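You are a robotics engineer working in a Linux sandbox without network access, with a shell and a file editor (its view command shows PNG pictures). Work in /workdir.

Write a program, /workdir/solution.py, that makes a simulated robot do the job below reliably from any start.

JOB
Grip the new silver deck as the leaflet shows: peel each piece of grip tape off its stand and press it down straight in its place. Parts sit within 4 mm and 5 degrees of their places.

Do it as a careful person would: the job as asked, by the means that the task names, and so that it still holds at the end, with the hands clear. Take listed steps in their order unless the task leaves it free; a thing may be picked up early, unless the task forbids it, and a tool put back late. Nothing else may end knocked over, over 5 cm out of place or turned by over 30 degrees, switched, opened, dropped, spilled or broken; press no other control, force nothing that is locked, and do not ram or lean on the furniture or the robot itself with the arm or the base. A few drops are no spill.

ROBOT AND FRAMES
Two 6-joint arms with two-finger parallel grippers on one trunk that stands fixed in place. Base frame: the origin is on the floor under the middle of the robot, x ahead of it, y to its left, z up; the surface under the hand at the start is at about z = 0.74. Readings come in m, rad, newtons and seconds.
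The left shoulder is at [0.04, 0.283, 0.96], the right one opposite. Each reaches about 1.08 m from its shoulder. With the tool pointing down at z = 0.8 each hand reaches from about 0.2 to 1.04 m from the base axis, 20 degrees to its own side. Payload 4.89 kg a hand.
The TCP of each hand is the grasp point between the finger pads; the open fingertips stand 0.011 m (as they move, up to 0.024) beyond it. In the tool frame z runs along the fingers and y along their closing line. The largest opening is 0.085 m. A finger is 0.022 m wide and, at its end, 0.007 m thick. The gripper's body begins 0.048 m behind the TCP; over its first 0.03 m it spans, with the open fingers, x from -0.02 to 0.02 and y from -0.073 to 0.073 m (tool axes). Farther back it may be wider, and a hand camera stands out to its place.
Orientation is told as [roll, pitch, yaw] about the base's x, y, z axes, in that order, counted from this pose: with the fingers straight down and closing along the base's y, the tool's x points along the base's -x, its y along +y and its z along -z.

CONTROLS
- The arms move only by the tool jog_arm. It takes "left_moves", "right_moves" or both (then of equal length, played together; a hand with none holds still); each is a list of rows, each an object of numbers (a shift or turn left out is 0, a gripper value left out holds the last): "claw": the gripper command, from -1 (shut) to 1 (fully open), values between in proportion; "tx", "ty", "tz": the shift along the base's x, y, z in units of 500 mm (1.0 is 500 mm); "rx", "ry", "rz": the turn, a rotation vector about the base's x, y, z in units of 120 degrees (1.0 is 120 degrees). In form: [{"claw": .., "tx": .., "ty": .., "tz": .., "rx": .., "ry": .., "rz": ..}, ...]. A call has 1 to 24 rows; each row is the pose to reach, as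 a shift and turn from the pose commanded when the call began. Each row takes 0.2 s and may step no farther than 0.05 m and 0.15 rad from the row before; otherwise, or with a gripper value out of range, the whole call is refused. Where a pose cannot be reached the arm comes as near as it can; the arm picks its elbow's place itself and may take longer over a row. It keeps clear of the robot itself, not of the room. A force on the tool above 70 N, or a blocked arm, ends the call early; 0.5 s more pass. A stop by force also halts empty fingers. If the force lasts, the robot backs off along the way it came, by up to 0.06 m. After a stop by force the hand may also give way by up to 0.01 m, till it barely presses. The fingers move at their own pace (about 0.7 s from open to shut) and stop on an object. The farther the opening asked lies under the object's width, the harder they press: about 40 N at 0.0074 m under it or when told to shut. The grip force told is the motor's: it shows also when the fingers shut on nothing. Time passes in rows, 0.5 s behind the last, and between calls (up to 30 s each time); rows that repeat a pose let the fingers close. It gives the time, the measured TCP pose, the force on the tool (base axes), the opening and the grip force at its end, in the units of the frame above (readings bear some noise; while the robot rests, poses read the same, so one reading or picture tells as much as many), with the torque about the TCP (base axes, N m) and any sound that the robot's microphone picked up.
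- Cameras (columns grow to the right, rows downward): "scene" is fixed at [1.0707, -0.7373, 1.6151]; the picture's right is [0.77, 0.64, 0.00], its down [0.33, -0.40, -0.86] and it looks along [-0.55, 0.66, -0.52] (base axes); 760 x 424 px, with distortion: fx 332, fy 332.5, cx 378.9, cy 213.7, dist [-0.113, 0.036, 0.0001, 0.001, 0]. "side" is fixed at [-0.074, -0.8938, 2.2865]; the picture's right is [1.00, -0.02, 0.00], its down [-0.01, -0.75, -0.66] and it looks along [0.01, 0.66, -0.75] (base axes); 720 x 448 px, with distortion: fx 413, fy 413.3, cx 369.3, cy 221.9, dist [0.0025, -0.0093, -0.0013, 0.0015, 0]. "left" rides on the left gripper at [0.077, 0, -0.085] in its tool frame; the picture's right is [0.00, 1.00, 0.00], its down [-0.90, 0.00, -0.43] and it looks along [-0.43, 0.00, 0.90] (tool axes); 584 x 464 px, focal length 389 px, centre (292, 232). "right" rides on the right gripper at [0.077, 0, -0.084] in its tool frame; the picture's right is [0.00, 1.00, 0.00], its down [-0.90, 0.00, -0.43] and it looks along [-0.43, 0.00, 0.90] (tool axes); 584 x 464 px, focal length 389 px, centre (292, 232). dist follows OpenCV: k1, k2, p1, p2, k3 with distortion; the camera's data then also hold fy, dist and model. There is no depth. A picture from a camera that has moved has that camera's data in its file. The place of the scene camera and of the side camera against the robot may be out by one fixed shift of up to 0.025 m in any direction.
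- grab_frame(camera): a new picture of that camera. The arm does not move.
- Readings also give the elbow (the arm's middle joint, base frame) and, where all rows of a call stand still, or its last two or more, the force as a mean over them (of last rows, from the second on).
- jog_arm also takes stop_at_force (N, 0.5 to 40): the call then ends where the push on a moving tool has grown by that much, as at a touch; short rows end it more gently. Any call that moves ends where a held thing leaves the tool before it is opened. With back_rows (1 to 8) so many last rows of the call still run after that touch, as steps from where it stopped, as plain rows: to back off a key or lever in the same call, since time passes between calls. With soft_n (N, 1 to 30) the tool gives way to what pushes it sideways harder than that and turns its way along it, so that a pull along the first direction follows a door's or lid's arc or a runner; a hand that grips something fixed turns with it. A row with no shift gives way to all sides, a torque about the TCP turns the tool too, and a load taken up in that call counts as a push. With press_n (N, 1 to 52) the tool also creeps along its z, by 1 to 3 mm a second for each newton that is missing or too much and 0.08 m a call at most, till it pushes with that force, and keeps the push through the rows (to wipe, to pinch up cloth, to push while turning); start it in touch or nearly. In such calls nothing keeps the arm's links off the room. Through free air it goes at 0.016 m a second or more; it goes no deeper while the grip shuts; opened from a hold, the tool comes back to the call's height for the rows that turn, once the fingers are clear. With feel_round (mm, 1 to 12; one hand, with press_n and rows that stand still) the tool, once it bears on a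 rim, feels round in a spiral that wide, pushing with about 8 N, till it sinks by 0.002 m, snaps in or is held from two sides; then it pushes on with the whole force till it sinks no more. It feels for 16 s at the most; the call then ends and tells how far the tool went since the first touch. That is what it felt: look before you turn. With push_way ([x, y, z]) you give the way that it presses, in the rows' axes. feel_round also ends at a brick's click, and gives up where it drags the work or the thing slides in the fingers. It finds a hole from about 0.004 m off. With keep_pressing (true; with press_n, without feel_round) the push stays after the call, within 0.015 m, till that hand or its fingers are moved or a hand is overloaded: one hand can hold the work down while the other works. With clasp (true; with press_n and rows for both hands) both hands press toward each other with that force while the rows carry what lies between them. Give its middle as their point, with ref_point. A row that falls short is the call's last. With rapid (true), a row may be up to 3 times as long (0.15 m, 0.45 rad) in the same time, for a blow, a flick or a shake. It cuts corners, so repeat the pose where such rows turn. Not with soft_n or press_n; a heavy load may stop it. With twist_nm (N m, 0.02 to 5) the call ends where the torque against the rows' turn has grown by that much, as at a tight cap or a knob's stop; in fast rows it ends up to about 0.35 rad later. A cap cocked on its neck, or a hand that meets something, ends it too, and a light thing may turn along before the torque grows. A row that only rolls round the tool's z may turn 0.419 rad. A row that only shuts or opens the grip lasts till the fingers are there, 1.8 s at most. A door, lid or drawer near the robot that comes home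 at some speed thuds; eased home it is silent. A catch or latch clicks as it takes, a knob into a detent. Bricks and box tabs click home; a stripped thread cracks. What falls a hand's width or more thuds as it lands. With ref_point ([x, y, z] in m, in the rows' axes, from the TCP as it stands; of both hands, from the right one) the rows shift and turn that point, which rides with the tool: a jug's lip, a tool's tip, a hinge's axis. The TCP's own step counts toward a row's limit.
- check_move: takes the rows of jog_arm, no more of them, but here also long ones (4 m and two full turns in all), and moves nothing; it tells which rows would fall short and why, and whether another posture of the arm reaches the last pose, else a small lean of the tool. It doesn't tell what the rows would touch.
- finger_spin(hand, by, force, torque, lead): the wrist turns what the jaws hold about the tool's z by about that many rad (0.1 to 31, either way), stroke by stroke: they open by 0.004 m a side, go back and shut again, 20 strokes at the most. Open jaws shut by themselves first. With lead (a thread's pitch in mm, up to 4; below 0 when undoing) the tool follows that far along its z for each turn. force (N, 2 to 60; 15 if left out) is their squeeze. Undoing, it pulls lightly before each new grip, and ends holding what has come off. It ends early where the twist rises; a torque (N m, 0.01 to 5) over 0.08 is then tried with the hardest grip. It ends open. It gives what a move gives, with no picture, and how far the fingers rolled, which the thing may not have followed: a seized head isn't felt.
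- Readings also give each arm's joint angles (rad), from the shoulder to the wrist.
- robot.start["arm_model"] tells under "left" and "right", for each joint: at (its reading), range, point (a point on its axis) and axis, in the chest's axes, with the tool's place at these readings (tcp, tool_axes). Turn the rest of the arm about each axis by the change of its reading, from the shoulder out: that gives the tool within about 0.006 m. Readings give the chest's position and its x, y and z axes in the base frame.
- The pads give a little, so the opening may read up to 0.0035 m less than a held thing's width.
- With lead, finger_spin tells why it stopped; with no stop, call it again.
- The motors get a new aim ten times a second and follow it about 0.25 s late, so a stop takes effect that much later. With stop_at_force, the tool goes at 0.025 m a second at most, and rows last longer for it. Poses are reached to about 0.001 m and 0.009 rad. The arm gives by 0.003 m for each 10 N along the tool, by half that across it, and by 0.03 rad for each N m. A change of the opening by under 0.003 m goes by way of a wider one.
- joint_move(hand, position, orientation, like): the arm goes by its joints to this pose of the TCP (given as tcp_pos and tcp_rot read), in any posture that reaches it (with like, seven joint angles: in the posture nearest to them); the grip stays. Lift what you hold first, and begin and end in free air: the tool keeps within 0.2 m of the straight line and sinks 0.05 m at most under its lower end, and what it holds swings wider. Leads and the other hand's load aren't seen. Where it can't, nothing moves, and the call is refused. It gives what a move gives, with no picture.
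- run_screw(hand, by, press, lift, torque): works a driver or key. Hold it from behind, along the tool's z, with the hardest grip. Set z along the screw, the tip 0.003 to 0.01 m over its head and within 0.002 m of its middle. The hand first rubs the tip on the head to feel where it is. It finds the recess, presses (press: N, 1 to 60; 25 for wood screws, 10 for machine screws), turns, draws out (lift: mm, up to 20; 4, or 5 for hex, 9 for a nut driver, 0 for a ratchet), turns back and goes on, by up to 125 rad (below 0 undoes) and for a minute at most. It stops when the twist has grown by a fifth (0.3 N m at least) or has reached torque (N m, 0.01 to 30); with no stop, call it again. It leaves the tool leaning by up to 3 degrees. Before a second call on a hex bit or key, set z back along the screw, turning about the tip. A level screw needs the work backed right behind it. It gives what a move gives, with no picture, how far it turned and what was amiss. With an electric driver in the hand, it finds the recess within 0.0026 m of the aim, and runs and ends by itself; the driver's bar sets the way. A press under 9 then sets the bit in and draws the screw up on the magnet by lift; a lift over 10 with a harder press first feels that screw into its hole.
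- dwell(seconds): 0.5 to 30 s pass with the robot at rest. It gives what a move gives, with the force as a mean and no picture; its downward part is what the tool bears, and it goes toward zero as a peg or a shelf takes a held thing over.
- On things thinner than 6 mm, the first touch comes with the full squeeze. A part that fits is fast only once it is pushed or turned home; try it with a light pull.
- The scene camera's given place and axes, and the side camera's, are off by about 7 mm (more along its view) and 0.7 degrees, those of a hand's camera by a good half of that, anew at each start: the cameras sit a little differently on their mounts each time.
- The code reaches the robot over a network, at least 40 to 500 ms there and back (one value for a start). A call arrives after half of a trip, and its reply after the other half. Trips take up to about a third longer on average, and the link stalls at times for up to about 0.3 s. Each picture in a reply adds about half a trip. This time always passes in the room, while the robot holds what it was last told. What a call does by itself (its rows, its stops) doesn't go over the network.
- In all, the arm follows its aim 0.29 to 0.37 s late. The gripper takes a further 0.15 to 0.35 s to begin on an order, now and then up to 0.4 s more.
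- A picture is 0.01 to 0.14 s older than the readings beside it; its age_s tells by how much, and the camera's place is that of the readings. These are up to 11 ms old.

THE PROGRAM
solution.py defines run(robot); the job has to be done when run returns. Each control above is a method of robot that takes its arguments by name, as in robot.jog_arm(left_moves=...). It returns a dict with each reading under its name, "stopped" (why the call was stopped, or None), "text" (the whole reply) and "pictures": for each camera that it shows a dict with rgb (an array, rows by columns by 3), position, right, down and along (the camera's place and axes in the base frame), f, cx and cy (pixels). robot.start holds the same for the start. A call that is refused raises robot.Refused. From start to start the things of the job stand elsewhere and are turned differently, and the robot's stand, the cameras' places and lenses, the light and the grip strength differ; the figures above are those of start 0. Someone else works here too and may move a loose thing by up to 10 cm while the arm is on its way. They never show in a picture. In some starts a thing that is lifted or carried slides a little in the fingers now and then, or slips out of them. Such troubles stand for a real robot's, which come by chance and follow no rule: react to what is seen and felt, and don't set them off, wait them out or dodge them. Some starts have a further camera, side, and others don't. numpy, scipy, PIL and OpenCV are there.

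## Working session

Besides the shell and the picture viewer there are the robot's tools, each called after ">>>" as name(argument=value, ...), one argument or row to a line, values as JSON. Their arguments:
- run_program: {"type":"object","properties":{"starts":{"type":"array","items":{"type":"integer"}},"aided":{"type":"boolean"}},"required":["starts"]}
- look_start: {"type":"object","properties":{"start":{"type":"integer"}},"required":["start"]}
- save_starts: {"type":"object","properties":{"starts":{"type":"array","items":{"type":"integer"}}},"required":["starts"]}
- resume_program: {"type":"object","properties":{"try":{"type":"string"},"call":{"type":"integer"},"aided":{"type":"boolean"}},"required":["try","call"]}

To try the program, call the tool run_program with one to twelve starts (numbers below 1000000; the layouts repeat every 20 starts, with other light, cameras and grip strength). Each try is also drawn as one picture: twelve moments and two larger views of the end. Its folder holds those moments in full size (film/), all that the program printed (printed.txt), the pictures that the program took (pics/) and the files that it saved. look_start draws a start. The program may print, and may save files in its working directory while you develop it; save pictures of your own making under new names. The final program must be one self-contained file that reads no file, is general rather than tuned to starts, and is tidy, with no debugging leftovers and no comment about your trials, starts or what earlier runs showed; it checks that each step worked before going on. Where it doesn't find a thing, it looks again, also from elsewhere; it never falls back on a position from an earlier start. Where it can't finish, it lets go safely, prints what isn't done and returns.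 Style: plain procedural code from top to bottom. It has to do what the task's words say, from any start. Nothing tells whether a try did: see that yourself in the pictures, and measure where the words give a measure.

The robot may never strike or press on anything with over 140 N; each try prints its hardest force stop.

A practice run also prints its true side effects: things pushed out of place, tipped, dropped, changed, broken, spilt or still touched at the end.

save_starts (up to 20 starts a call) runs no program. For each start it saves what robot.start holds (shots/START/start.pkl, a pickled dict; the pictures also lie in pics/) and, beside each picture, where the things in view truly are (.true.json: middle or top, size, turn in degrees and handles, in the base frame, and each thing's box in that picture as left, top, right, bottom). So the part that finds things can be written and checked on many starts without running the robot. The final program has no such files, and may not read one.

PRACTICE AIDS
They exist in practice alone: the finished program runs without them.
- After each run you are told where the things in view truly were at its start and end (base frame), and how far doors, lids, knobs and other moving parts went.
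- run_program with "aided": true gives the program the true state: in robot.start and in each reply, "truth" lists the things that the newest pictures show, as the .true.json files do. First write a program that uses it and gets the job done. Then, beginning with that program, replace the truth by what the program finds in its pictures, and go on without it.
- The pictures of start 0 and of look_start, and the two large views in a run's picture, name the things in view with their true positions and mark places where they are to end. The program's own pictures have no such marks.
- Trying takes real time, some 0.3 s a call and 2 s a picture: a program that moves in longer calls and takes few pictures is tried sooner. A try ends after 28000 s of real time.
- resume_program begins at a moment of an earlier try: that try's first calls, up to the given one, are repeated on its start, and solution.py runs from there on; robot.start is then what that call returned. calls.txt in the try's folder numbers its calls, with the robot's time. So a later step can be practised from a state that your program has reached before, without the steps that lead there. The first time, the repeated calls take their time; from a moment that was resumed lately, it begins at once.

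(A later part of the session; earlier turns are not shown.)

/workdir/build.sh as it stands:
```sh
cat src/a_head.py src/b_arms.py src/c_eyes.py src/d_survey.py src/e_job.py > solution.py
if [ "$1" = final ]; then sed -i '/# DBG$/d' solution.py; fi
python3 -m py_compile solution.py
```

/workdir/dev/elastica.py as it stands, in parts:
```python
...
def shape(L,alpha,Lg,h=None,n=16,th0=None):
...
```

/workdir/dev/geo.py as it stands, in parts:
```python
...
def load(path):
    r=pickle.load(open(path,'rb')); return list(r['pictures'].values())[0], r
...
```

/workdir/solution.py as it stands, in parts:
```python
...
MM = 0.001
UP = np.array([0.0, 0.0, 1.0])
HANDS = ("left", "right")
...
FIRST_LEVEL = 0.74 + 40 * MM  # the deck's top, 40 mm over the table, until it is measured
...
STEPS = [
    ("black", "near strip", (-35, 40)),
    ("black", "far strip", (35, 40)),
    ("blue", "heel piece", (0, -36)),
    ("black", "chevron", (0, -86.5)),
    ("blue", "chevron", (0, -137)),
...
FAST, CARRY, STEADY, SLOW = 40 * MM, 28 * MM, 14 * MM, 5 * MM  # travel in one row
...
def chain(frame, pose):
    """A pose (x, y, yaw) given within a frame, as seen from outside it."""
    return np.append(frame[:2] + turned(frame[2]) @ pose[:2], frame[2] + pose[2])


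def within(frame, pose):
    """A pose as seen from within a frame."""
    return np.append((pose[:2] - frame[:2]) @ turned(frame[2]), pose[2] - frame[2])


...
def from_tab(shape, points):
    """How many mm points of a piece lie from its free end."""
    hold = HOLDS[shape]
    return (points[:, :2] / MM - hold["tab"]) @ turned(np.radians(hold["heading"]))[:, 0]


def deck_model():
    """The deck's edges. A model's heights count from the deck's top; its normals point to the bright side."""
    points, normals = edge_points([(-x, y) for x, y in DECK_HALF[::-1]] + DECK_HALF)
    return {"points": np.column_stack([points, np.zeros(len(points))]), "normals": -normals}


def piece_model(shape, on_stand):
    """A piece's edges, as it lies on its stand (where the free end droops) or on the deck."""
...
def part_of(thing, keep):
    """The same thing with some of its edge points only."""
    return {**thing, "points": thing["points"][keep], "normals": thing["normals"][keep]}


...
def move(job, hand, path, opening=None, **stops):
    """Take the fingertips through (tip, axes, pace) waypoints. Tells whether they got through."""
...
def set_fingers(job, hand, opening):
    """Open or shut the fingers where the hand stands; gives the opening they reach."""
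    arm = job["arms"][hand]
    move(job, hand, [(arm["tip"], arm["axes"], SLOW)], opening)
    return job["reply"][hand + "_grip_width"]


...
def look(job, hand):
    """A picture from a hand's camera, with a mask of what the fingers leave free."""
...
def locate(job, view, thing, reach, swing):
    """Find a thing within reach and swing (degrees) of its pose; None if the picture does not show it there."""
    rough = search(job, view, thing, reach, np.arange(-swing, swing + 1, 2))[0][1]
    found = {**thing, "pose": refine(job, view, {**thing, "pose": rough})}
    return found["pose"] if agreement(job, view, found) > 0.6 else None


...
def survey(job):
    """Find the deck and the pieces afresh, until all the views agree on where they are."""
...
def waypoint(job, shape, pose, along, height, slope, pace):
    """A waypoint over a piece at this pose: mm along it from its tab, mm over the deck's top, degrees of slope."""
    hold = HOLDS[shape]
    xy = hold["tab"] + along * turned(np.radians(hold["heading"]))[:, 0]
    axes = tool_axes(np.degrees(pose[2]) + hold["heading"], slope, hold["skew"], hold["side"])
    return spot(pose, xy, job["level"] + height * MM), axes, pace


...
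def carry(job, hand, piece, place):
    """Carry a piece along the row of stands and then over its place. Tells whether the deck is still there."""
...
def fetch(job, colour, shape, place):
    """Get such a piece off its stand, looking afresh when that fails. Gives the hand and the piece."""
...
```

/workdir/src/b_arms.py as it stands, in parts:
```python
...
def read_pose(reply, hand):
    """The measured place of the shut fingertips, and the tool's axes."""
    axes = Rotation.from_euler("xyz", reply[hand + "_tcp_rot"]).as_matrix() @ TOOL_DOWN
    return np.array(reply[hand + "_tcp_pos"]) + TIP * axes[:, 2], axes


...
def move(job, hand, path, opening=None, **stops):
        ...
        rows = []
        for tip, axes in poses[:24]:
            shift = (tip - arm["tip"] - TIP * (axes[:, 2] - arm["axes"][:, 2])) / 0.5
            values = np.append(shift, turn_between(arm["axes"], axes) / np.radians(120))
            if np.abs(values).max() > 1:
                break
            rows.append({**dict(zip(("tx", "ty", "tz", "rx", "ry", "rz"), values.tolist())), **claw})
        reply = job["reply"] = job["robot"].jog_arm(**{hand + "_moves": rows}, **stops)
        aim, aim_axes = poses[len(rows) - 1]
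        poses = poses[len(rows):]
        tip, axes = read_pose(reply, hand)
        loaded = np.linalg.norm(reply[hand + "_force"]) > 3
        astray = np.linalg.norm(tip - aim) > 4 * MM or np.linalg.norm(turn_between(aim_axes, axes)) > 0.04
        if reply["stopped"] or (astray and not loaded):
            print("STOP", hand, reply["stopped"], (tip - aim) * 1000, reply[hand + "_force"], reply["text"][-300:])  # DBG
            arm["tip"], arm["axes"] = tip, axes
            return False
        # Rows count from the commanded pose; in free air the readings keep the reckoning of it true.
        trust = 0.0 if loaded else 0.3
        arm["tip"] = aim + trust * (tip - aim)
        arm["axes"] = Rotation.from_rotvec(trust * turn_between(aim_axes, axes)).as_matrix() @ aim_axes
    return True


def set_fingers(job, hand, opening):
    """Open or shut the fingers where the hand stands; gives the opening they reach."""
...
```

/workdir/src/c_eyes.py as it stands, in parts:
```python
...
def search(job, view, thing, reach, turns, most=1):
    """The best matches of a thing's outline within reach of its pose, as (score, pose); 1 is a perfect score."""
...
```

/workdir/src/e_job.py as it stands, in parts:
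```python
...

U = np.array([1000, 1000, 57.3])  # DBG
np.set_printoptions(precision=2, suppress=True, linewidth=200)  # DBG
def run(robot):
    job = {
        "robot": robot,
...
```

View /workdir/tmp/x.png

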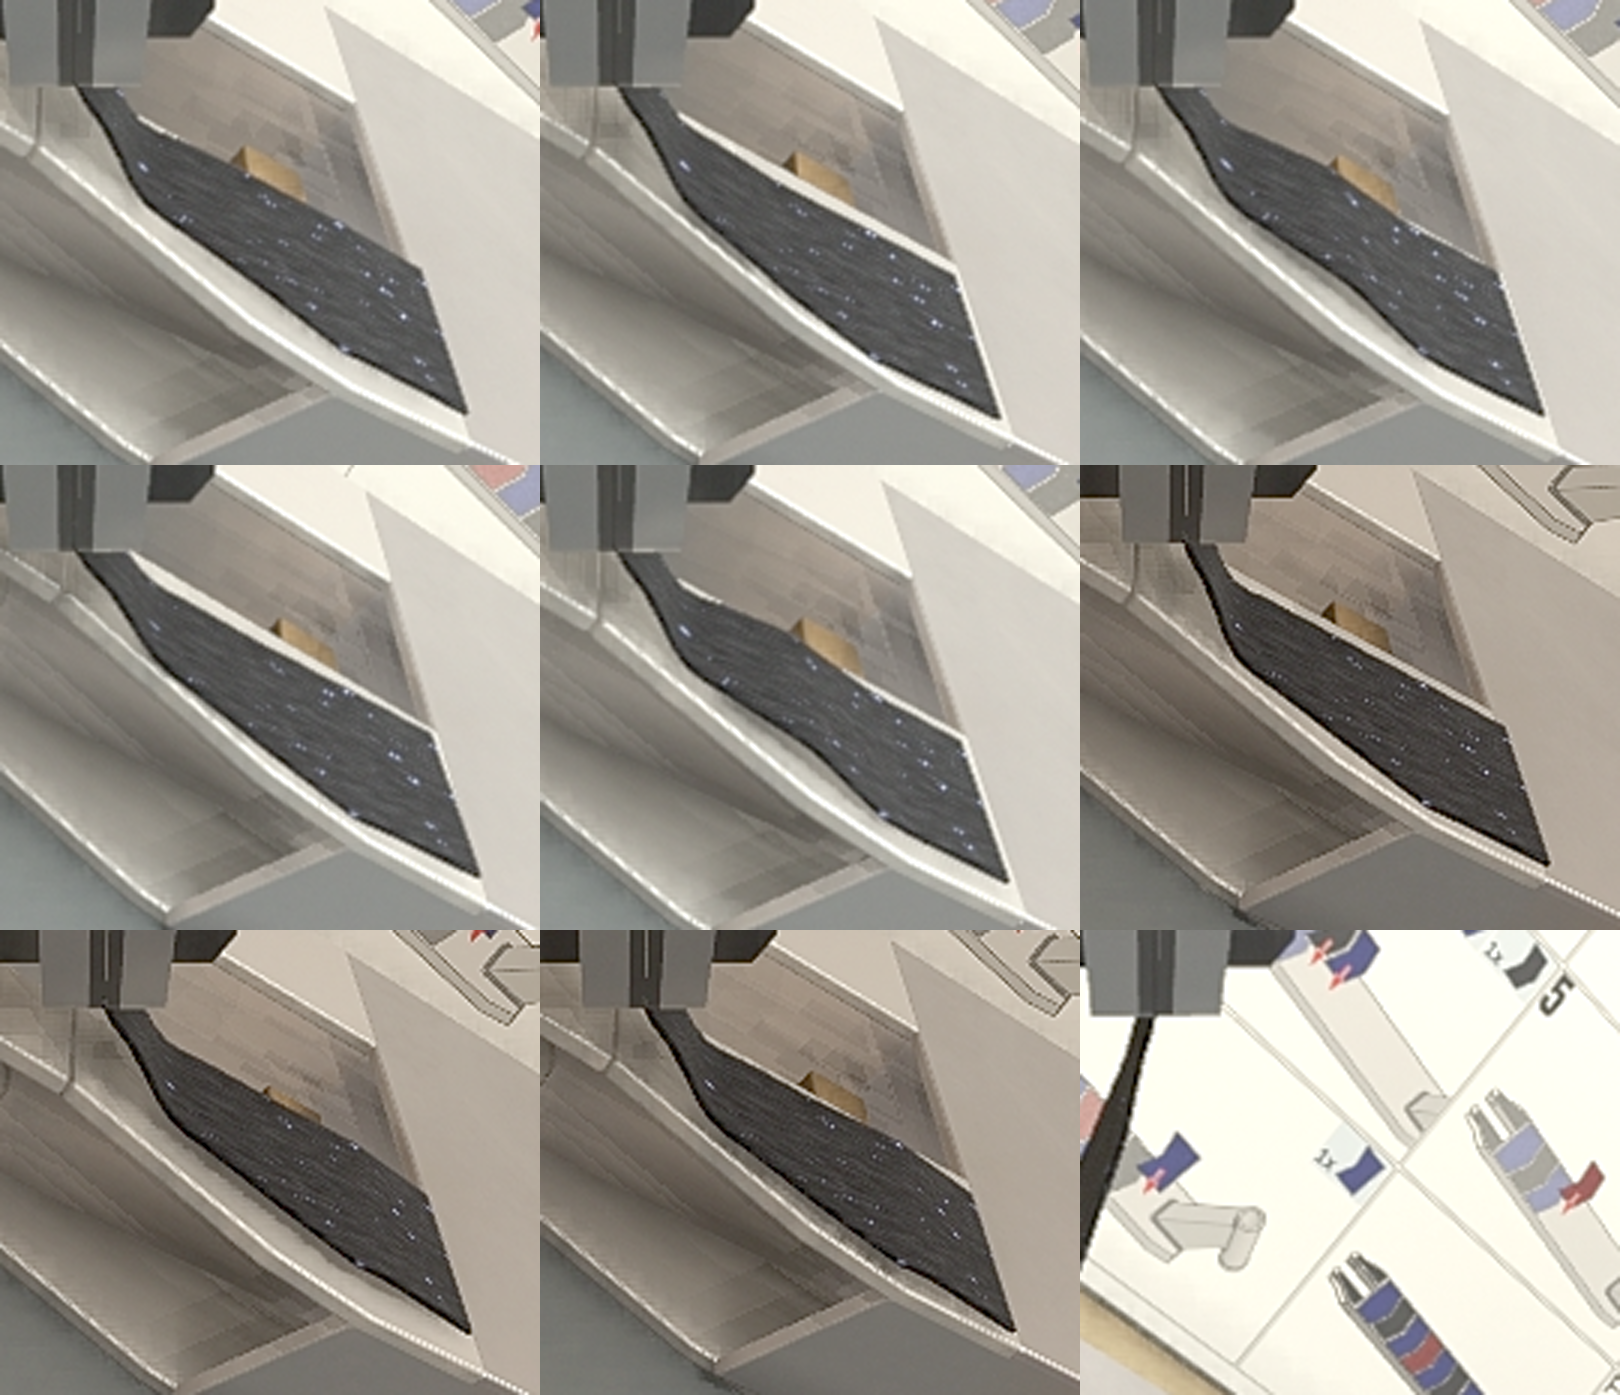

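```bash
cd /workdir && cat > dev/stats.py <<'EOF'
import sys,re,glob,numpy as np
np.set_printoptions(precision=1,suppress=True,linewidth=200)
def vec(l): 
    m=re.search(r'\[([^\]]*)\]',l); return np.array([float(x) for x in m.group(1).replace(',',' ').split()]) if m and 'None' not in l.split('[')[0] else np.full(3,np.nan)
rows=[]
for d in sorted(glob.glob('runs/%s_start*'%sys.argv[1]),key=lambda d:int(d.split('start')[1])):
    k=-1;cur=None
    for l in open(d+'/printed.txt'):
        if l.startswith('  hover'): k+=1;cur={'d':d,'k':k,'lay':[]}
        elif l.startswith('  lay'): cur['lay'].append(vec(l))
        elif l.startswith('  released'): cur['rel']=vec(l); rows.append(cur)
        elif l.startswith('  pressed'): cur['pr']=vec(l)
for name,sel in (('strips',lambda r:r['k']<2),('wide',lambda r:r['k']>=2)):
    R=[r for r in rows if sel(r)]
    if not R: continue
    F=np.array([r['lay'][0] for r in R]); L=np.array([r['lay'][-1] for r in R]); E=np.array([r['rel'] for r in R]); P=np.array([r.get('pr',np.full(3,np.nan)) for r in R])
    print(name,len(R),'lays',np.mean([len(r['lay']) for r in R]).round(2))
    for t,A in (('first',F),('last',L),('jump',E-L),('released',E),('press shift',P-E),('pressed',P)):
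        print('  %-12s'%t,'mean',np.nanmean(A,0),'sd',np.nanstd(A,0),'max',np.nanmax(abs(A),0))
    for r,j,p in zip(R,E-L,P):
        if not (np.hypot(*j[:2])<2 and abs(j[2])<2.5) or not (np.hypot(*p[:2])<2.5): print('    ',r['d'],r['k'],'last',r['lay'][-1],'rel',r['rel'],'pr',p)
EOF
python3 dev/stats.py 016; sed -n 1,200p runs/013_start0/printed.txt | cut -c1-170 | head -90
```

```text
strips 24 lays 2.67
  first        mean [ 0.3 -2.3 -0.8] sd [1.9 1.3 1.7] max [4.9 4.4 6.4]
  last         mean [ 0.3 -0.4  0.2] sd [0.8 0.9 1.1] max [2.2 1.9 2.2]
  jump         mean [-0.6  0.7 -0.3] sd [1.5 1.9 2.2] max [4.4 8.1 4.6]
  released     mean [-0.3  0.3 -0.2] sd [1.6 2.  2. ] max [5.1 8.1 4.8]
  press shift  mean [-0.  -0.5  0.7] sd [0.8 0.8 1.6] max [2.4 3.4 5.9]
  pressed      mean [-0.3 -0.2  0.6] sd [1.6 2.3 1.7] max [4.2 7.5 4.6]
     runs/016_start0 0 last [-0.7 -0.4 -0.6] rel [-5.1  1.9 -4.8] pr [-4.2  2.2 -4.6]
     runs/016_start0 1 last [ 0.5 -1.3 -1.6] rel [-0.1  0.5  2.1] pr [0.3 0.1 2. ]
     runs/016_start1 1 last [-0.7 -1.4  2.2] rel [0.8 0.2 3.7] pr [0.9 0.6 4. ]
     runs/016_start3 0 last [0.1 0.1 0.9] rel [ 1.2  0.  -3.7] pr [-1.  -1.   2.2]
     runs/016_start3 1 last [-1.  -1.   0.3] rel [-1.1 -3.1  0.6] pr [-0.7 -6.5  1.1]
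     runs/016_start4 1 last [ 1.1 -1.3  1.8] rel [-1.6  1.  -1.1] pr [-2.1  0.2 -1.9]
     runs/016_start7 1 last [ 0.6 -0.2  0. ] rel [-2.7 -0.1  1.9] pr [-3.1 -0.8  1.6]
     runs/016_start11 0 last [ 0.9 -0.  -1.3] rel [-0.1  8.1 -0.3] pr [ 0.1  7.5 -0.2]
     runs/016_start11 1 last [ 0.3 -0.2  0.3] rel [-0.  -1.7  0.9] pr [ 0.1 -2.7  0.6]
     runs/016_start17 0 last [-0.5 -1.3  2. ] rel [-2.2  0.  -0.6] pr [-2.1 -1.1 -0.2]
     runs/016_start17 1 last [-0.8  0.   0.1] rel [-2.2 -0.2  3.2] pr [-2.1 -1.1  3.5]
     runs/016_start18 0 last [ 1.1 -1.2 -0.2] rel [ 2.9 -0.9 -4.1] pr [ 2.3 -1.1  0.2]
wide 60 lays 1.77
  first        mean [1.1 0.  0.2] sd [1.9 0.9 0.5] max [7.  2.  1.8]
  last         mean [-0.1  0.1  0. ] sd [0.7 0.8 0.5] max [1.7 1.8 1.2]
  jump         mean [-0.2  0.2 -0.2] sd [0.9 0.5 0.5] max [3.3 1.4 1.9]
  released     mean [-0.3  0.3 -0.1] sd [1.1 0.8 0.5] max [3.5 2.  2. ]
  press shift  mean [ 0.3 -0.1 -0. ] sd [0.3 0.2 0.1] max [1.4 0.7 0.3]
  pressed      mean [ 0.   0.3 -0.2] sd [1.1 0.9 0.5] max [3.7 2.4 2. ]
     runs/016_start1 5 last [ 0.1 -1.   1.1] rel [-0.3 -0.4  0.2] pr [nan nan nan]
     runs/016_start2 5 last [ 0.8  1.2 -0.8] rel [-1.6  1.7 -1. ] pr [-1.2  1.4 -1.1]
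     runs/016_start3 7 last [-0.3 -0.7 -0.6] rel [ 2.6 -1.2 -0. ] pr [ 2.6 -1.4 -0.1]
     runs/016_start6 8 last [ 1.1  0.1 -0. ] rel [3.1 0.6 0.4] pr [3.7 1.3 0.5]
     runs/016_start14 6 last [ 0.5 -0.1  0.8] rel [2.4 1.2 0.2] pr [2.5 1.2 0.1]
     runs/016_start14 8 last [-0.2  0.  -0. ] rel [-3.5  1.4 -2. ] pr [-3.4  1.5 -2. ]
     runs/016_start17 2 last [-0.8  1.2 -0.1] rel [-0.8  0.7  0.1] pr [nan nan nan]
     runs/016_start18 3 last [-0.8 -1.3  0.5] rel [-1.  -1.3 -0.2] pr [nan nan nan]
in F [0.0, -0.1, -0.6] [0.12, 0.08, 0.04] [0.5144, 0.1725, 0.8252] None    truth black grip tape chevron [0.571, 0.173, 0.811] [0.06, 0.094, 0.001] yaw -90.0 tilt 0 [0.80
shut F [1.4, 0.2, -0.1] [0.93, -0.11, -0.07] [0.5147, 0.1724, 0.8252] None    truth black grip tape chevron [0.572, 0.173, 0.817] [0.06, 0.094, 0.001] yaw -90.0 tilt 0 [0
stopped stopped in row 3 (left hand): the force on the tool changed by as much as was asked; the commanded pose now lies on the row's line, as far along as the tool got
p14 F [-1.1, -0.4, 0.8] None [0.5149, 0.1721, 0.8264] stopped in row 3 (left hand): the force on the tool changed by as much as was asked; the commanded pose now lies on 
stopped stopped in row 3 (left hand): the force on the tool changed by as much as was asked; the commanded pose now lies on the row's line, as far along as the tool got
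p32 F [-1.4, 0.6, -0.6] None [0.5158, 0.1724, 0.8305] stopped in row 3 (left hand): the force on the tool changed by as much as was asked; the commanded pose now lies on 
stopped stopped in row 8 (left hand): the force on the tool changed by as much as was asked; the commanded pose now lies on the row's line, as far along as the tool got
p55 F [0.0, 0.7, 0.1] None [0.5222, 0.1721, 0.8495] stopped in row 8 (left hand): the force on the tool changed by as much as was asked; the commanded pose now lies on th
p100 F [0.2, -0.4, -0.8] None [0.5445, 0.1726, 0.9309] None    truth black grip tape chevron [0.568, 0.173, 0.878] [0.06, 0.094, 0.001] yaw -90.0 tilt 71 [0.827, 0.929]
alaid F [0.4, -1.1, 0.0] [0.35, -0.8, -0.22] [0.7058, 0.1075, 0.8162] None    truth black grip tape chevron [0.757, 0.108, 0.797] [0.06, 0.094, 0.001] yaw -90.0 tilt 6 [0
stopped stopped in row 3 (left hand): the force on the tool changed by as much as was asked; the commanded pose now lies on the row's line, as far along as the tool got
au0.3 F [0.8, 0.2, -0.7] None [0.7081, 0.1074, 0.8241] stopped in row 3 (left hand): the force on the tool changed by as much as was asked; the commanded pose now lies on
stopped stopped in row 1 (left hand): the force on the tool changed by as much as was asked; the commanded pose now lies on the row's line, as far along as the tool got
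au0.3 F [0.1, -0.4, 0.2] None [0.708, 0.1075, 0.8242] stopped in row 1 (left hand): the force on the tool changed by as much as was asked; the commanded pose now lies on 
au0.3 F [-0.4, 0.2, 0.5] None [0.708, 0.1075, 0.8242] None    truth black grip tape chevron [0.758, 0.108, 0.801] [0.06, 0.094, 0.001] yaw -90.0 tilt 18 [0.78, 0.822]
stopped stopped in row 5 (left hand): the force on the tool changed by as much as was asked; the commanded pose now lies on the row's line, as far along as the tool got
au0.45 F [-0.2, 0.6, 1.5] None [0.7106, 0.1078, 0.834] stopped in row 5 (left hand): the force on the tool changed by as much as was asked; the commanded pose now lies on
au0.45 F [0.0, 0.6, 0.5] None [0.7108, 0.1078, 0.8355] None    truth black grip tape chevron [0.759, 0.108, 0.806] [0.06, 0.094, 0.001] yaw -90.0 tilt 31 [0.779, 0.834]
au0.6 F [-0.8, 0.0, 0.8] None [0.7167, 0.1075, 0.8476] None    truth black grip tape chevron [0.762, 0.107, 0.811] [0.06, 0.094, 0.001] yaw -90.0 tilt 41 [0.776, 0.846]
au0.75 F [-0.2, 0.0, 0.1] None [0.7254, 0.1075, 0.8598] None    truth black grip tape chevron [0.764, 0.107, 0.816] [0.06, 0.094, 0.001] yaw -90.0 tilt 53 [0.773, 0.858]
au0.85 F [-0.6, 0.1, -0.6] None [0.7363, 0.1074, 0.8675] None    truth black grip tape chevron [0.768, 0.107, 0.819] [0.06, 0.094, 0.001] yaw -90.0 tilt 62 [0.772, 0.866]
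au73 F [-0.4, -0.4, -0.4] None [0.7462, 0.1077, 0.8707] None    truth black grip tape chevron [0.774, 0.107, 0.82] [0.06, 0.094, 0.001] yaw -90.0 tilt 67 [0.771, 0.869]
au78 F [0.6, -0.9, 0.7] None [0.7569, 0.1073, 0.8753] None    truth black grip tape chevron [0.784, 0.107, 0.824] [0.06, 0.094, 0.001] yaw -90.0 tilt 69 [0.775, 0.874]
au82 F [1.0, -0.9, 0.1] None [0.7673, 0.1081, 0.8793] None    truth black grip tape chevron [0.794, 0.108, 0.828] [0.06, 0.094, 0.001] yaw -90.0 tilt 69 [0.779, 0.878]
au90 F [0.2, -0.3, 1.0] None [0.7712, 0.1071, 0.8875] None    truth black grip tape chevron [0.798, 0.107, 0.837] [0.06, 0.094, 0.001] yaw -90.0 tilt 69 [0.787, 0.886]
au100 F [0.1, -0.3, 0.1] None [0.7713, 0.1072, 0.8974] None    truth black grip tape chevron [0.798, 0.107, 0.847] [0.06, 0.094, 0.001] yaw -90.0 tilt 69 [0.797, 0.896]
blaid F [-0.7, -0.4, 0.6] [0.15, -0.04, -0.3] [0.7052, 0.1072, 0.8162] None    truth black grip tape chevron [0.756, 0.107, 0.797] [0.06, 0.094, 0.001] yaw -91.0 tilt 4 [
SHORT [0.782      0.09623417 0.79154854] [0.782, 0.0958, 0.802] []
press [0.782, 0.0958, 0.802] [-5.48, -1.54, 19.59]    truth black grip tape chevron [0.756, 0.107, 0.797] [0.06, 0.094, 0.001] yaw -91.0 tilt 16 [0.779, 0.814]
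SHORT [0.782      0.09623417 0.82465965] [0.7817, 0.0961, 0.8141] []
bu0.3 F [1.6, 0.0, 0.2] None [0.7074, 0.1072, 0.8242] None    truth black grip tape chevron [0.757, 0.107, 0.8] [0.06, 0.094, 0.001] yaw -91.0 tilt 19 [0.779, 0.822]
stopped stopped in row 3 (left hand): the force on the tool changed by as much as was asked; the commanded pose now lies on the row's line, as far along as the tool got
bu0.45 F [-0.6, -1.0, -0.6] None [0.708, 0.1073, 0.8262] stopped in row 3 (left hand): the force on the tool changed by as much as was asked; the commanded pose now lies 
bu0.45 F [-0.6, -3.6, 0.3] None [0.7109, 0.1073, 0.8355] None    truth black grip tape chevron [0.759, 0.107, 0.806] [0.06, 0.094, 0.001] yaw -91.0 tilt 36 [0.779, 0.833]
stopped stopped in row 5 (left hand): the force on the tool changed by as much as was asked; the commanded pose now lies on the row's line, as far along as the tool got
bu0.6 F [1.0, 0.4, -0.2] None [0.7129, 0.1075, 0.8412] stopped in row 5 (left hand): the force on the tool changed by as much as was asked; the commanded pose now lies on
bu0.6 F [-0.2, 0.5, 0.2] None [0.7168, 0.1076, 0.8469] None    truth black grip tape chevron [0.763, 0.108, 0.81] [0.06, 0.094, 0.001] yaw -91.0 tilt 40 [0.776, 0.845]
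bu0.75 F [-0.6, 0.2, 1.0] None [0.7258, 0.108, 0.8585] None    truth black grip tape chevron [0.767, 0.108, 0.815] [0.06, 0.094, 0.001] yaw -91.0 tilt 51 [0.773, 0.856]
bu0.85 F [-0.2, -0.7, 0.3] None [0.7367, 0.1075, 0.8669] None    truth black grip tape chevron [0.771, 0.108, 0.818] [0.06, 0.094, 0.001] yaw -91.0 tilt 61 [0.772, 0.865]
bu73 F [-0.4, 0.3, -0.2] None [0.7468, 0.1077, 0.8697] None    truth black grip tape chevron [0.777, 0.108, 0.82] [0.06, 0.094, 0.001] yaw -91.0 tilt 65 [0.771, 0.868]
bu78 F [-0.3, -0.8, -0.6] None [0.7576, 0.1076, 0.8748] None    truth black grip tape chevron [0.785, 0.108, 0.823] [0.06, 0.094, 0.001] yaw -91.0 tilt 69 [0.774, 0.873]
bu82 F [1.0, 0.7, 0.0] None [0.7669, 0.1075, 0.8788] None    truth black grip tape chevron [0.794, 0.108, 0.827] [0.06, 0.094, 0.001] yaw -91.0 tilt 69 [0.778, 0.877]
bu90 F [0.4, -0.4, -0.2] None [0.7716, 0.1078, 0.8871] None    truth black grip tape chevron [0.799, 0.108, 0.835] [0.06, 0.094, 0.001] yaw -91.0 tilt 69 [0.786, 0.885]
bu100 F [-0.3, -0.6, 0.7] None [0.7715, 0.1078, 0.897] None    truth black grip tape chevron [0.799, 0.108, 0.846] [0.06, 0.094, 0.001] yaw -91.0 tilt 69 [0.796, 0.895]
claid F [0.2, 0.1, 0.0] [0.04, -0.02, -0.24] [0.7061, 0.1077, 0.8162] None    truth black grip tape chevron [0.757, 0.108, 0.797] [0.06, 0.094, 0.001] yaw -90.0 tilt 2 [0
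cshear1 F [0.5, 2.3, 0.3] [0.07, 2.45, -0.03] [0.7054, 0.108, 0.8162] None    truth black grip tape chevron [0.757, 0.108, 0.797] [0.06, 0.094, 0.001] yaw -90.0 tilt 9 [0
cshear2 F [3.7, 0.0, -1.0] [3.79, 0.65, -0.92] [0.7049, 0.108, 0.8158] None    truth black grip tape chevron [0.757, 0.108, 0.797] [0.06, 0.094, 0.001] yaw -90.0 tilt 13 
cshear3 F [5.1, 1.0, -0.6] [3.98, 0.33, -1.15] [0.7048, 0.1077, 0.8156] None    truth black grip tape chevron [0.757, 0.108, 0.796] [0.06, 0.094, 0.001] yaw -90.0 tilt 12
cshear4 F [-0.2, -0.4, 0.1] [0.08, -0.59, 0.05] [0.702, 0.1079, 0.8168] None    truth black grip tape chevron [0.753, 0.108, 0.797] [0.06, 0.094, 0.001] yaw -90.0 tilt 5 
cu0.3 F [-0.1, -0.4, 0.0] None [0.7077, 0.1078, 0.8237] None    truth black grip tape chevron [0.756, 0.108, 0.8] [0.06, 0.094, 0.001] yaw -90.0 tilt 7 [0.778, 0.821]
stopped stopped in row 4 (left hand): the force on the tool changed by as much as was asked; the commanded pose now lies on the row's line, as far along as the tool got
cu0.45 F [-0.1, 0.0, -0.3] None [0.7096, 0.1078, 0.8286] stopped in row 4 (left hand): the force on the tool changed by as much as was asked; the commanded pose now lies 
cu0.45 F [0.0, 1.5, 0.1] None [0.711, 0.1077, 0.8358] None    truth black grip tape chevron [0.758, 0.108, 0.807] [0.06, 0.094, 0.001] yaw -90.0 tilt 40 [0.779, 0.834]
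stopped stopped in row 4 (left hand): the force on the tool changed by as much as was asked; the commanded pose now lies on the row's line, as far along as the tool got
cu0.6 F [0.7, 0.6, 0.5] None [0.7123, 0.1076, 0.839] stopped in row 4 (left hand): the force on the tool changed by as much as was asked; the commanded pose now lies on t
cu0.6 F [-0.6, 0.4, -0.2] None [0.7163, 0.1069, 0.8475] None    truth black grip tape chevron [0.763, 0.107, 0.811] [0.06, 0.094, 0.001] yaw -90.0 tilt 41 [0.776, 0.845]
cu0.75 F [0.5, 0.0, -0.9] None [0.7255, 0.1076, 0.8597] None    truth black grip tape chevron [0.766, 0.108, 0.815] [0.06, 0.094, 0.001] yaw -91.0 tilt 52 [0.773, 0.858]
cu0.85 F [0.1, -0.7, 0.2] None [0.7359, 0.1071, 0.8673] None    truth black grip tape chevron [0.769, 0.107, 0.819] [0.06, 0.094, 0.001] yaw -91.0 tilt 61 [0.772, 0.865]
cu73 F [-0.4, -0.7, -0.3] None [0.7463, 0.1071, 0.8712] None    truth black grip tape chevron [0.775, 0.107, 0.82] [0.06, 0.094, 0.001] yaw -91.0 tilt 67 [0.771, 0.869]
cu78 F [-0.1, 0.7, 0.0] None [0.7578, 0.1075, 0.8757] None    truth black grip tape chevron [0.785, 0.108, 0.824] [0.06, 0.094, 0.001] yaw -91.0 tilt 69 [0.775, 0.874]
cu82 F [0.4, -0.1, -0.3] None [0.7677, 0.1074, 0.8802] None    truth black grip tape chevron [0.795, 0.108, 0.829] [0.06, 0.094, 0.001] yaw -91.0 tilt 69 [0.779, 0.878]
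cu90 F [0.1, 0.3, -0.7] None [0.7717, 0.1076, 0.8884] None    truth black grip tape chevron [0.799, 0.108, 0.837] [0.06, 0.094, 0.001] yaw -91.0 tilt 69 [0.787, 0.886]
cu100 F [-0.3, 0.4, 0.0] None [0.7716, 0.1076, 0.8975] None    truth black grip tape chevron [0.799, 0.108, 0.846] [0.06, 0.094, 0.001] yaw -91.0 tilt 69 [0.797, 0.895]
dlaid F [-0.3, 0.0, 1.3] [-0.04, 0.39, -0.27] [0.7058, 0.1073, 0.8169] None    truth black grip tape chevron [0.757, 0.108, 0.797] [0.06, 0.094, 0.001] yaw -91.0 tilt 6 [
press [0.7828, 0.0964, 0.8027] [-0.42, -0.23, 2.63]    truth black grip tape chevron [0.757, 0.108, 0.797] [0.06, 0.094, 0.001] yaw -91.0 tilt 5 [0.779, 0.814]
dshear1 F [1.2, 0.2, -0.2] [1.05, -0.65, -0.38] [0.7046, 0.1073, 0.8169] None    truth black grip tape chevron [0.756, 0.108, 0.797] [0.06, 0.094, 0.001] yaw -90.0 tilt 1
dshear2 F [-0.4, -1.0, 0.0] [0.29, -0.4, -0.23] [0.7035, 0.1076, 0.8172] None    truth black grip tape chevron [0.755, 0.108, 0.797] [0.06, 0.094, 0.001] yaw -91.0 tilt 6
dshear3 F [-0.2, 0.3, 0.7] [0.44, 0.96, 0.02] [0.7027, 0.1073, 0.8172] None    truth black grip tape chevron [0.754, 0.108, 0.797] [0.06, 0.094, 0.001] yaw -90.0 tilt 13 
dshear4 F [1.3, 1.7, -0.9] [1.79, 2.03, -0.5] [0.7025, 0.1072, 0.8169] None    truth black grip tape chevron [0.754, 0.108, 0.797] [0.06, 0.094, 0.001] yaw -90.0 tilt 16 
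dshear5 F [0.5, -1.1, -0.3] [-0.1, -0.55, -0.06] [0.7007, 0.1071, 0.8168] None    truth black grip tape chevron [0.752, 0.108, 0.797] [0.06, 0.094, 0.001] yaw -91.0 tilt 
dshear6 F [1.9, -0.3, -1.2] [1.17, -0.48, -0.55] [0.6997, 0.1073, 0.8168] None    truth black grip tape chevron [0.752, 0.108, 0.797] [0.06, 0.094, 0.001] yaw -91.0 tilt 
dshear7 F [3.5, -1.6, -0.8] [3.29, -0.68, -0.55] [0.6995, 0.1073, 0.8168] None    truth black grip tape chevron [0.752, 0.108, 0.797] [0.06, 0.094, 0.001] yaw -91.0 tilt 
dshear8 F [3.0, -0.2, -0.6] [3.22, -0.89, -0.66] [0.6995, 0.1073, 0.8168] None    truth black grip tape chevron [0.752, 0.108, 0.797] [0.06, 0.094, 0.001] yaw -91.0 tilt 
dshear9 F [-1.5, -0.3, 0.6] [0.18, -0.63, 0.04] [0.6964, 0.107, 0.8173] None    truth black grip tape chevron [0.748, 0.108, 0.797] [0.06, 0.094, 0.001] yaw -91.0 tilt 9 
stopped stopped in row 2 (left hand): the force on the tool changed by as much as was asked; the commanded pose now lies on the row's line, as far along as the tool got
du0.3 F [-0.7, 0.4, -0.4] None [0.6969, 0.1072, 0.8174] stopped in row 2 (left hand): the force on the tool changed by as much as was asked; the commanded pose now lies o
stopped stopped in row 3 (left hand): the force on the tool changed by as much as was asked; the commanded pose now lies on the row's line, as far along as the tool got
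du0.3 F [0.5, -0.1, -0.8] None [0.6987, 0.1071, 0.8183] stopped in row 3 (left hand): the force on the tool changed by as much as was asked; the commanded pose now lies o
du0.3 F [0.9, 0.6, 0.1] None [0.7076, 0.1077, 0.8241] None    truth black grip tape chevron [0.759, 0.109, 0.8] [0.06, 0.094, 0.001] yaw -90.0 tilt 18 [0.78, 0.821]
stopped stopped in row 3 (left hand): the force on the tool changed by as much as was asked; the commanded pose now lies on the row's line, as far along as the tool got
du0.45 F [0.1, -0.5, -0.6] None [0.7084, 0.108, 0.8257] stopped in row 3 (left hand): the force on the tool changed by as much as was asked; the commanded pose now lies o
du0.45 F [-1.0, 0.6, -0.7] None [0.7105, 0.1067, 0.8355] None    truth black grip tape chevron [0.76, 0.108, 0.806] [0.06, 0.094, 0.001] yaw -90.0 tilt 31 [0.779, 0.833]
du0.6 F [0.2, 0.5, 0.4] None [0.7155, 0.107, 0.8472] None    truth black grip tape chevron [0.762, 0.108, 0.81] [0.06, 0.094, 0.001] yaw -90.0 tilt 40 [0.776, 0.844]
du0.75 F [0.0, -0.7, 0.4] None [0.7249, 0.1074, 0.8587] None    truth black grip tape chevron [0.766, 0.108, 0.815] [0.06, 0.094, 0.001] yaw -90.0 tilt 51 [0.774, 0.856]
du0.85 F [-0.7, 0.1, -0.4] None [0.7356, 0.1075, 0.8673] None    truth black grip tape chevron [0.77, 0.109, 0.818] [0.06, 0.094, 0.001] yaw -90.0 tilt 61 [0.772, 0.865]
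du73 F [-0.2, -0.4, -0.3] None [0.7448, 0.107, 0.8705] None    truth black grip tape chevron [0.776, 0.108, 0.82] [0.06, 0.094, 0.001] yaw -90.0 tilt 65 [0.771, 0.868]
du78 F [-0.3, -0.4, 1.2] None [0.7565, 0.1072, 0.8755] None    truth black grip tape chevron [0.784, 0.108, 0.823] [0.06, 0.094, 0.001] yaw -90.0 tilt 69 [0.774, 0.873]
du82 F [0.1, 0.4, 0.5] None [0.7663, 0.1067, 0.8793] None    truth black grip tape chevron [0.794, 0.108, 0.827] [0.06, 0.094, 0.001] yaw -90.0 tilt 69 [0.778, 0.877]
du90 F [0.8, -0.3, -0.8] None [0.7707, 0.1073, 0.8875] None    truth black grip tape chevron [0.798, 0.108, 0.836] [0.06, 0.094, 0.001] yaw -90.0 tilt 69 [0.786, 0.885]
du100 F [0.7, -0.1, 0.6] None [0.7704, 0.1071, 0.8981] None    truth black grip tape chevron [0.798, 0.108, 0.846] [0.06, 0.094, 0.001] yaw -90.0 tilt 69 [0.797, 0.896]
```

```bash
cd /workdir && cat dev/elastica.py && python3 - <<'EOF'
import re
p='src/b_arms.py'; s=open(p).read()
old=s[s.index("        aim, aim_axes = poses[len(rows) - 1]"):s.index("    return True\n\n\ndef set_fingers")]
new='''        if reply["stopped"] or "out of reach" in reply["text"]:
            log("STOP", hand, reply["stopped"], reply[hand + "_force"], [line for line in reply["text"].split("\\n") if "reach" in line])  # DBG
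            arm["tip"], arm["axes"] = read_pose(reply, hand)
            return False
        arm["tip"], arm["axes"] = poses[len(rows) - 1]  # the next rows count from this commanded pose
        poses = poses[len(rows):]
'''
s=s.replace(old,new); open(p,'w').write(s)
for p in ('src/d_survey.py','src/e_job.py'):
    s=open(p).read()
    s=re.sub(r'print\((.*)\)  # DBG',r'log(\1)  # DBG',s); open(p,'w').write(s)
s=open('src/e_job.py').read()
s=s.replace('U = np.array([1000, 1000, 57.3])  # DBG\n','U = np.array([1000, 1000, 57.3])  # DBG\ndef log(*a):  # DBG\n    with open("log.txt", "a") as f: print(*a, file=f)  # DBG\n')
open('src/e_job.py','w').write(s)
EOF
sed -i "s#printed.txt#log.txt#" dev/stats.py; bash build.sh; python3 - <<'EOF'
import pickle
for s in range(30):
    d=pickle.load(open(f'/workdir/shots/{s}/start.pkl','rb')); print(s,d['left_tcp_pos'],end=' | ')
EOF
```

```text
import numpy as np
from scipy.optimize import minimize
def shape(L,alpha,Lg,h=None,n=16,th0=None):
    ds=L/n; a=np.radians(alpha)
    def pts(th): return np.cumsum(ds*np.cos(th)), -np.cumsum(ds*np.sin(th))
    def E(th):
        k=np.diff(np.r_[a,th]); w=np.r_[2,np.ones(n-1)]
        x,z=pts(th); zm=z+0.5*ds*np.sin(th)
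        return (0.5*Lg**3*(w*k*k).sum()/ds+ds*zm.sum())/1000
    cons=[] if h is None else [dict(type='ineq',fun=lambda th:pts(th)[1]+h)]
    r=minimize(E,np.full(n,a*0.5) if th0 is None else th0,constraints=cons,method='SLSQP',options=dict(maxiter=500,ftol=1e-10))
    return r.x,*pts(r.x)
if __name__=='__main__':
    for Lg in [36,40,44,48]:
        print(Lg,[(al,round(np.degrees(shape(80,al,Lg)[0][6]),1),np.round([v[-1] for v in shape(80,al,Lg)[1:]],1).tolist()) for al in (30,55)], 'droop33',shape(33,0,Lg)[2][-1])
    Lg=38
    for al in (15,30,45,55):
        th,x,z=shape(82,al,Lg); print('alpha',al,'free',x[-1].round(1),z[-1].round(1),np.degrees(th[-1]).round())
        out=[]
        for h in [75,70,65,60,50,40,30,20,15,10,7,5]:
            th,x,z=shape(82,al,Lg,h); out.append((h,round(x[-1],1),int(np.degrees(th[-1]))))
        print('   ',[(a,float(b),c) for a,b,c in out])
0 [0.5653, 0.2097, 1.0903] | 1 [0.6835, 0.265, 1.0433] | 2 [0.53, 0.1826, 1.1026] | 3 [0.6648, 0.294, 1.0466] | 4 [0.5463, 0.1254, 1.1143] | 5 [0.5154, 0.22, 1.1179] | 6 [0.6425, 0.3078, 1.0204] | 7 [0.5502, 0.1066, 1.1054] | 8 [0.6241, 0.1177, 1.0387] | 9 [0.5465, 0.1253, 1.059] | 10 [0.5391, 0.2636, 1.1147] | 11 [0.5501, 0.1087, 1.0289] | 12 [0.6221, 0.0724, 1.029] | 13 [0.6017, 0.1544, 1.0702] | 14 [0.6497, 0.2441, 1.0555] | 15 [0.5411, 0.1462, 1.115] | 16 [0.6367, 0.3066, 1.1] | 17 [0.5537, 0.0864, 1.0365] | 18 [0.5825, 0.1565, 1.0672] | 19 [0.5364, 0.1623, 1.1181] | 20 [0.5917, 0.1387, 1.0608] | 21 [0.5447, 0.1323, 1.0487] | 22 [0.5487, 0.1152, 1.0241] | 23 [0.6695, 0.3492, 1.0273] | 24 [0.5539, 0.085, 1.1223] | 25 [0.5277, 0.1897, 1.0498] | 26 [0.6096, 0.23, 1.0363] | 27 [0.5626, 0.1938, 1.0993] | 28 [0.5411, 0.1471, 1.0952] | 29 [0.5472, 0.1219, 1.0409] | 
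```

```bash
cd /workdir && python3 - <<'EOF'
import sys; sys.path.insert(0,'dev')
from elastica import *
for L,tot,tab in ((66,78,[(68,45),(56.5,45),(49.5,45),(39.6,47),(29.7,50),(19.8,54),(15,56),(12,57),(10,65),(8.5,75),(8,80),(12,35),(12,45),(20,35)]),(82,94,[(73,45),(69.7,45),(61.5,45),(49.2,47),(36.9,50),(24.6,53),(18,55),(14,56),(10,56),(8,62),(6,70)])):
    for h,a in tab:
        th,x,z=shape(L,a,38,h,n=22); flat=(np.abs(z+h)<0.15).sum()*L/22
        print(L,h,a,'along %.1f'%(tot-x[-1]),'endslope %.0f'%np.degrees(th[-1]),'flat %.0f'%flat,'zend %.1f'%(z[-1]+h))
EOF
```

```text
66 68 45 along 47.4 endslope 67 flat 0 zend 10.0
66 56.5 45 along 44.3 endslope 63 flat 3 zend 0.0
66 49.5 45 along 34.4 endslope 46 flat 3 zend 0.0
66 39.6 47 along 25.8 endslope 27 flat 3 zend 0.0
66 29.7 50 along 20.9 endslope 10 flat 3 zend 0.0
66 19.8 54 along 18.1 endslope 0 flat 21 zend 0.0
66 15 56 along 16.7 endslope 0 flat 30 zend 0.0
66 12 57 along 15.7 endslope 0 flat 39 zend 0.0
66 10 65 along 15.6 endslope -0 flat 45 zend 0.0
66 8.5 75 along 15.5 endslope 0 flat 51 zend 0.0
66 8 80 along 15.6 endslope -0 flat 54 zend 0.0
66 12 35 along 14.4 endslope -0 flat 27 zend 0.0
66 12 45 along 15.0 endslope -0 flat 33 zend 0.0
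66 20 35 along 16.3 endslope 3 flat 3 zend 0.0
82 73 45 along 57.6 endslope 67 flat 4 zend 0.0
82 69.7 45 along 51.1 endslope 59 flat 4 zend 0.0
82 61.5 45 along 40.0 endslope 43 flat 4 zend 0.0
82 49.2 47 along 29.7 endslope 23 flat 4 zend 0.0
82 36.9 50 along 24.0 endslope 6 flat 4 zend 0.0
82 24.6 53 along 19.7 endslope -0 flat 26 zend 0.0
82 18 55 along 17.6 endslope -0 flat 41 zend 0.0
82 14 56 along 16.3 endslope 0 flat 48 zend 0.0
82 10 56 along 15.0 endslope 0 flat 60 zend 0.0
82 8 62 along 14.7 endslope -0 flat 67 zend 0.0
82 6 70 along 14.2 endslope -0 flat 71 zend 0.0
```

```bash
cd /workdir && cat > dev/expA.py <<'EOF'

def crop(view, label):
    im = np.clip(255 * (view["rgb"][::-1, ::-1, ::-1] / 255.) ** 0.6 * 1.05, 0, 255).astype(np.uint8)
    im = cv2.resize(np.ascontiguousarray(im[120:330, 210:470]), None, fx=1.5, fy=1.5, interpolation=cv2.INTER_CUBIC)
    cv2.putText(im, label, (5, 305), 0, 0.55, (0, 0, 255), 2)
    return im

def run(robot):
    job = {"robot": robot, "reply": robot.start, "arms": {hand: dict(zip(("tip", "axes"), read_pose(robot.start, hand))) for hand in HANDS},
           "mounts": {hand: np.zeros(6) for hand in HANDS}, "level": FIRST_LEVEL, "deck": deck_model(), "pieces": []}
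    variant = {0.5653: 0, 0.6835: 1, 0.53: 2, 0.6648: 3, 0.5463: 0, 0.5154: 1, 0.6425: 2, 0.5502: 4}[round(robot.start["left_tcp_pos"][0], 4)]
    log("variant", variant)
    survey(job)
    base = [(47.4, 68, 45), (44.3, 56.5, 45), (34.4, 49.5, 45), (25.8, 39.6, 47), (20.9, 29.7, 50), (18.1, 19.8, 54), (16.7, 15, 56), (15.7, 12, 57)]
    for k, (colour, shape, place_mm) in enumerate(STEPS[:2]):
        deck, place = job["deck"], np.append(place_mm, 0) * MM
        hand, piece = fetch(job, colour, shape, place)
        carry(job, hand, piece, place)
        goal = chain(deck["pose"], place)
        model = {**piece_model(shape, on_stand=False), "pose": goal}
        flat = part_of(model, from_tab(shape, model["points"]) > 48)
        ims = []
        arm = job["arms"][hand]
        def snap(tag, thing=flat):
            view = look(job, hand); pose = locate(job, view, thing, 16 * MM, 14)
            e = None if pose is None else within(goal, pose) * U
            log(tag, e, job["reply"][hand + "_grip_width"], job["reply"][hand + "_force"], (read_pose(job["reply"], hand)[0] - arm["tip"]) * 1000)
            ims.append(crop(view, tag + " " + ("" if e is None else str(e.round(1)))))
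        def go(*w, pace=3 * MM):
            move(job, hand, [waypoint(job, shape, goal, *x, pace) for x in w])
        def shift(d):
            move(job, hand, [(arm["tip"] + d, arm["axes"], 2 * MM)])
        back = np.array([0, 1.0, 0])
        go(base[0], pace=STEADY)
        if variant == 3:
            go((60, 75, 45), (60, 75, 85)); snap("hang")
            for w in (4, 8, 20, 40):
                set_fingers(job, hand, w * MM); snap("open%d" % w)
        else:
            go(*base[1:5]); snap("h30"); go(base[5]); snap("h20"); go(*base[6:]); snap("h12")
            normal = -arm["axes"][:, 1]
            if variant == 0:
                set_fingers(job, hand, 0.008); snap("open8")
                for j in range(6):
                    shift(back * 4 * MM); snap("back%d" % (4 * j + 4))
            elif variant == 1:
                for w in (6, 12, 18, 24):
                    set_fingers(job, hand, w * MM); snap("open%d" % w); shift(normal * 3 * MM)
                for j in range(4):
                    shift(back * 5 * MM); snap("back%d" % (5 * j + 5))
            elif variant == 2:
                go((15.6, 10.5, 65)); snap("65"); go((15.5, 9, 75), (15.6, 8.5, 80)); snap("80")
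                for w in (4, 8, 16, 24, 32, 44):
                    set_fingers(job, hand, w * MM); snap("open%d" % w)
            elif variant == 4:
                set_fingers(job, hand, 0.005); snap("open5")
                d = -arm["axes"][:, 2]
                for j in range(6):
                    shift(d * 3 * MM); snap("out%d" % (3 * j + 3))
                shift(back * 0.015); snap("back")
        move(job, hand, [(arm["tip"] + 0.05 * UP, arm["axes"], STEADY)]); snap("up", model)
        while len(ims) % 4: ims.append(ims[0] * 0)
        cv2.imwrite("seq%d.png" % k, np.vstack([np.hstack(ims[i:i + 4]) for i in range(0, len(ims), 4)]))
EOF
bash build.sh; cat dev/expA.py >> solution.py
```

```text
(no output)
```

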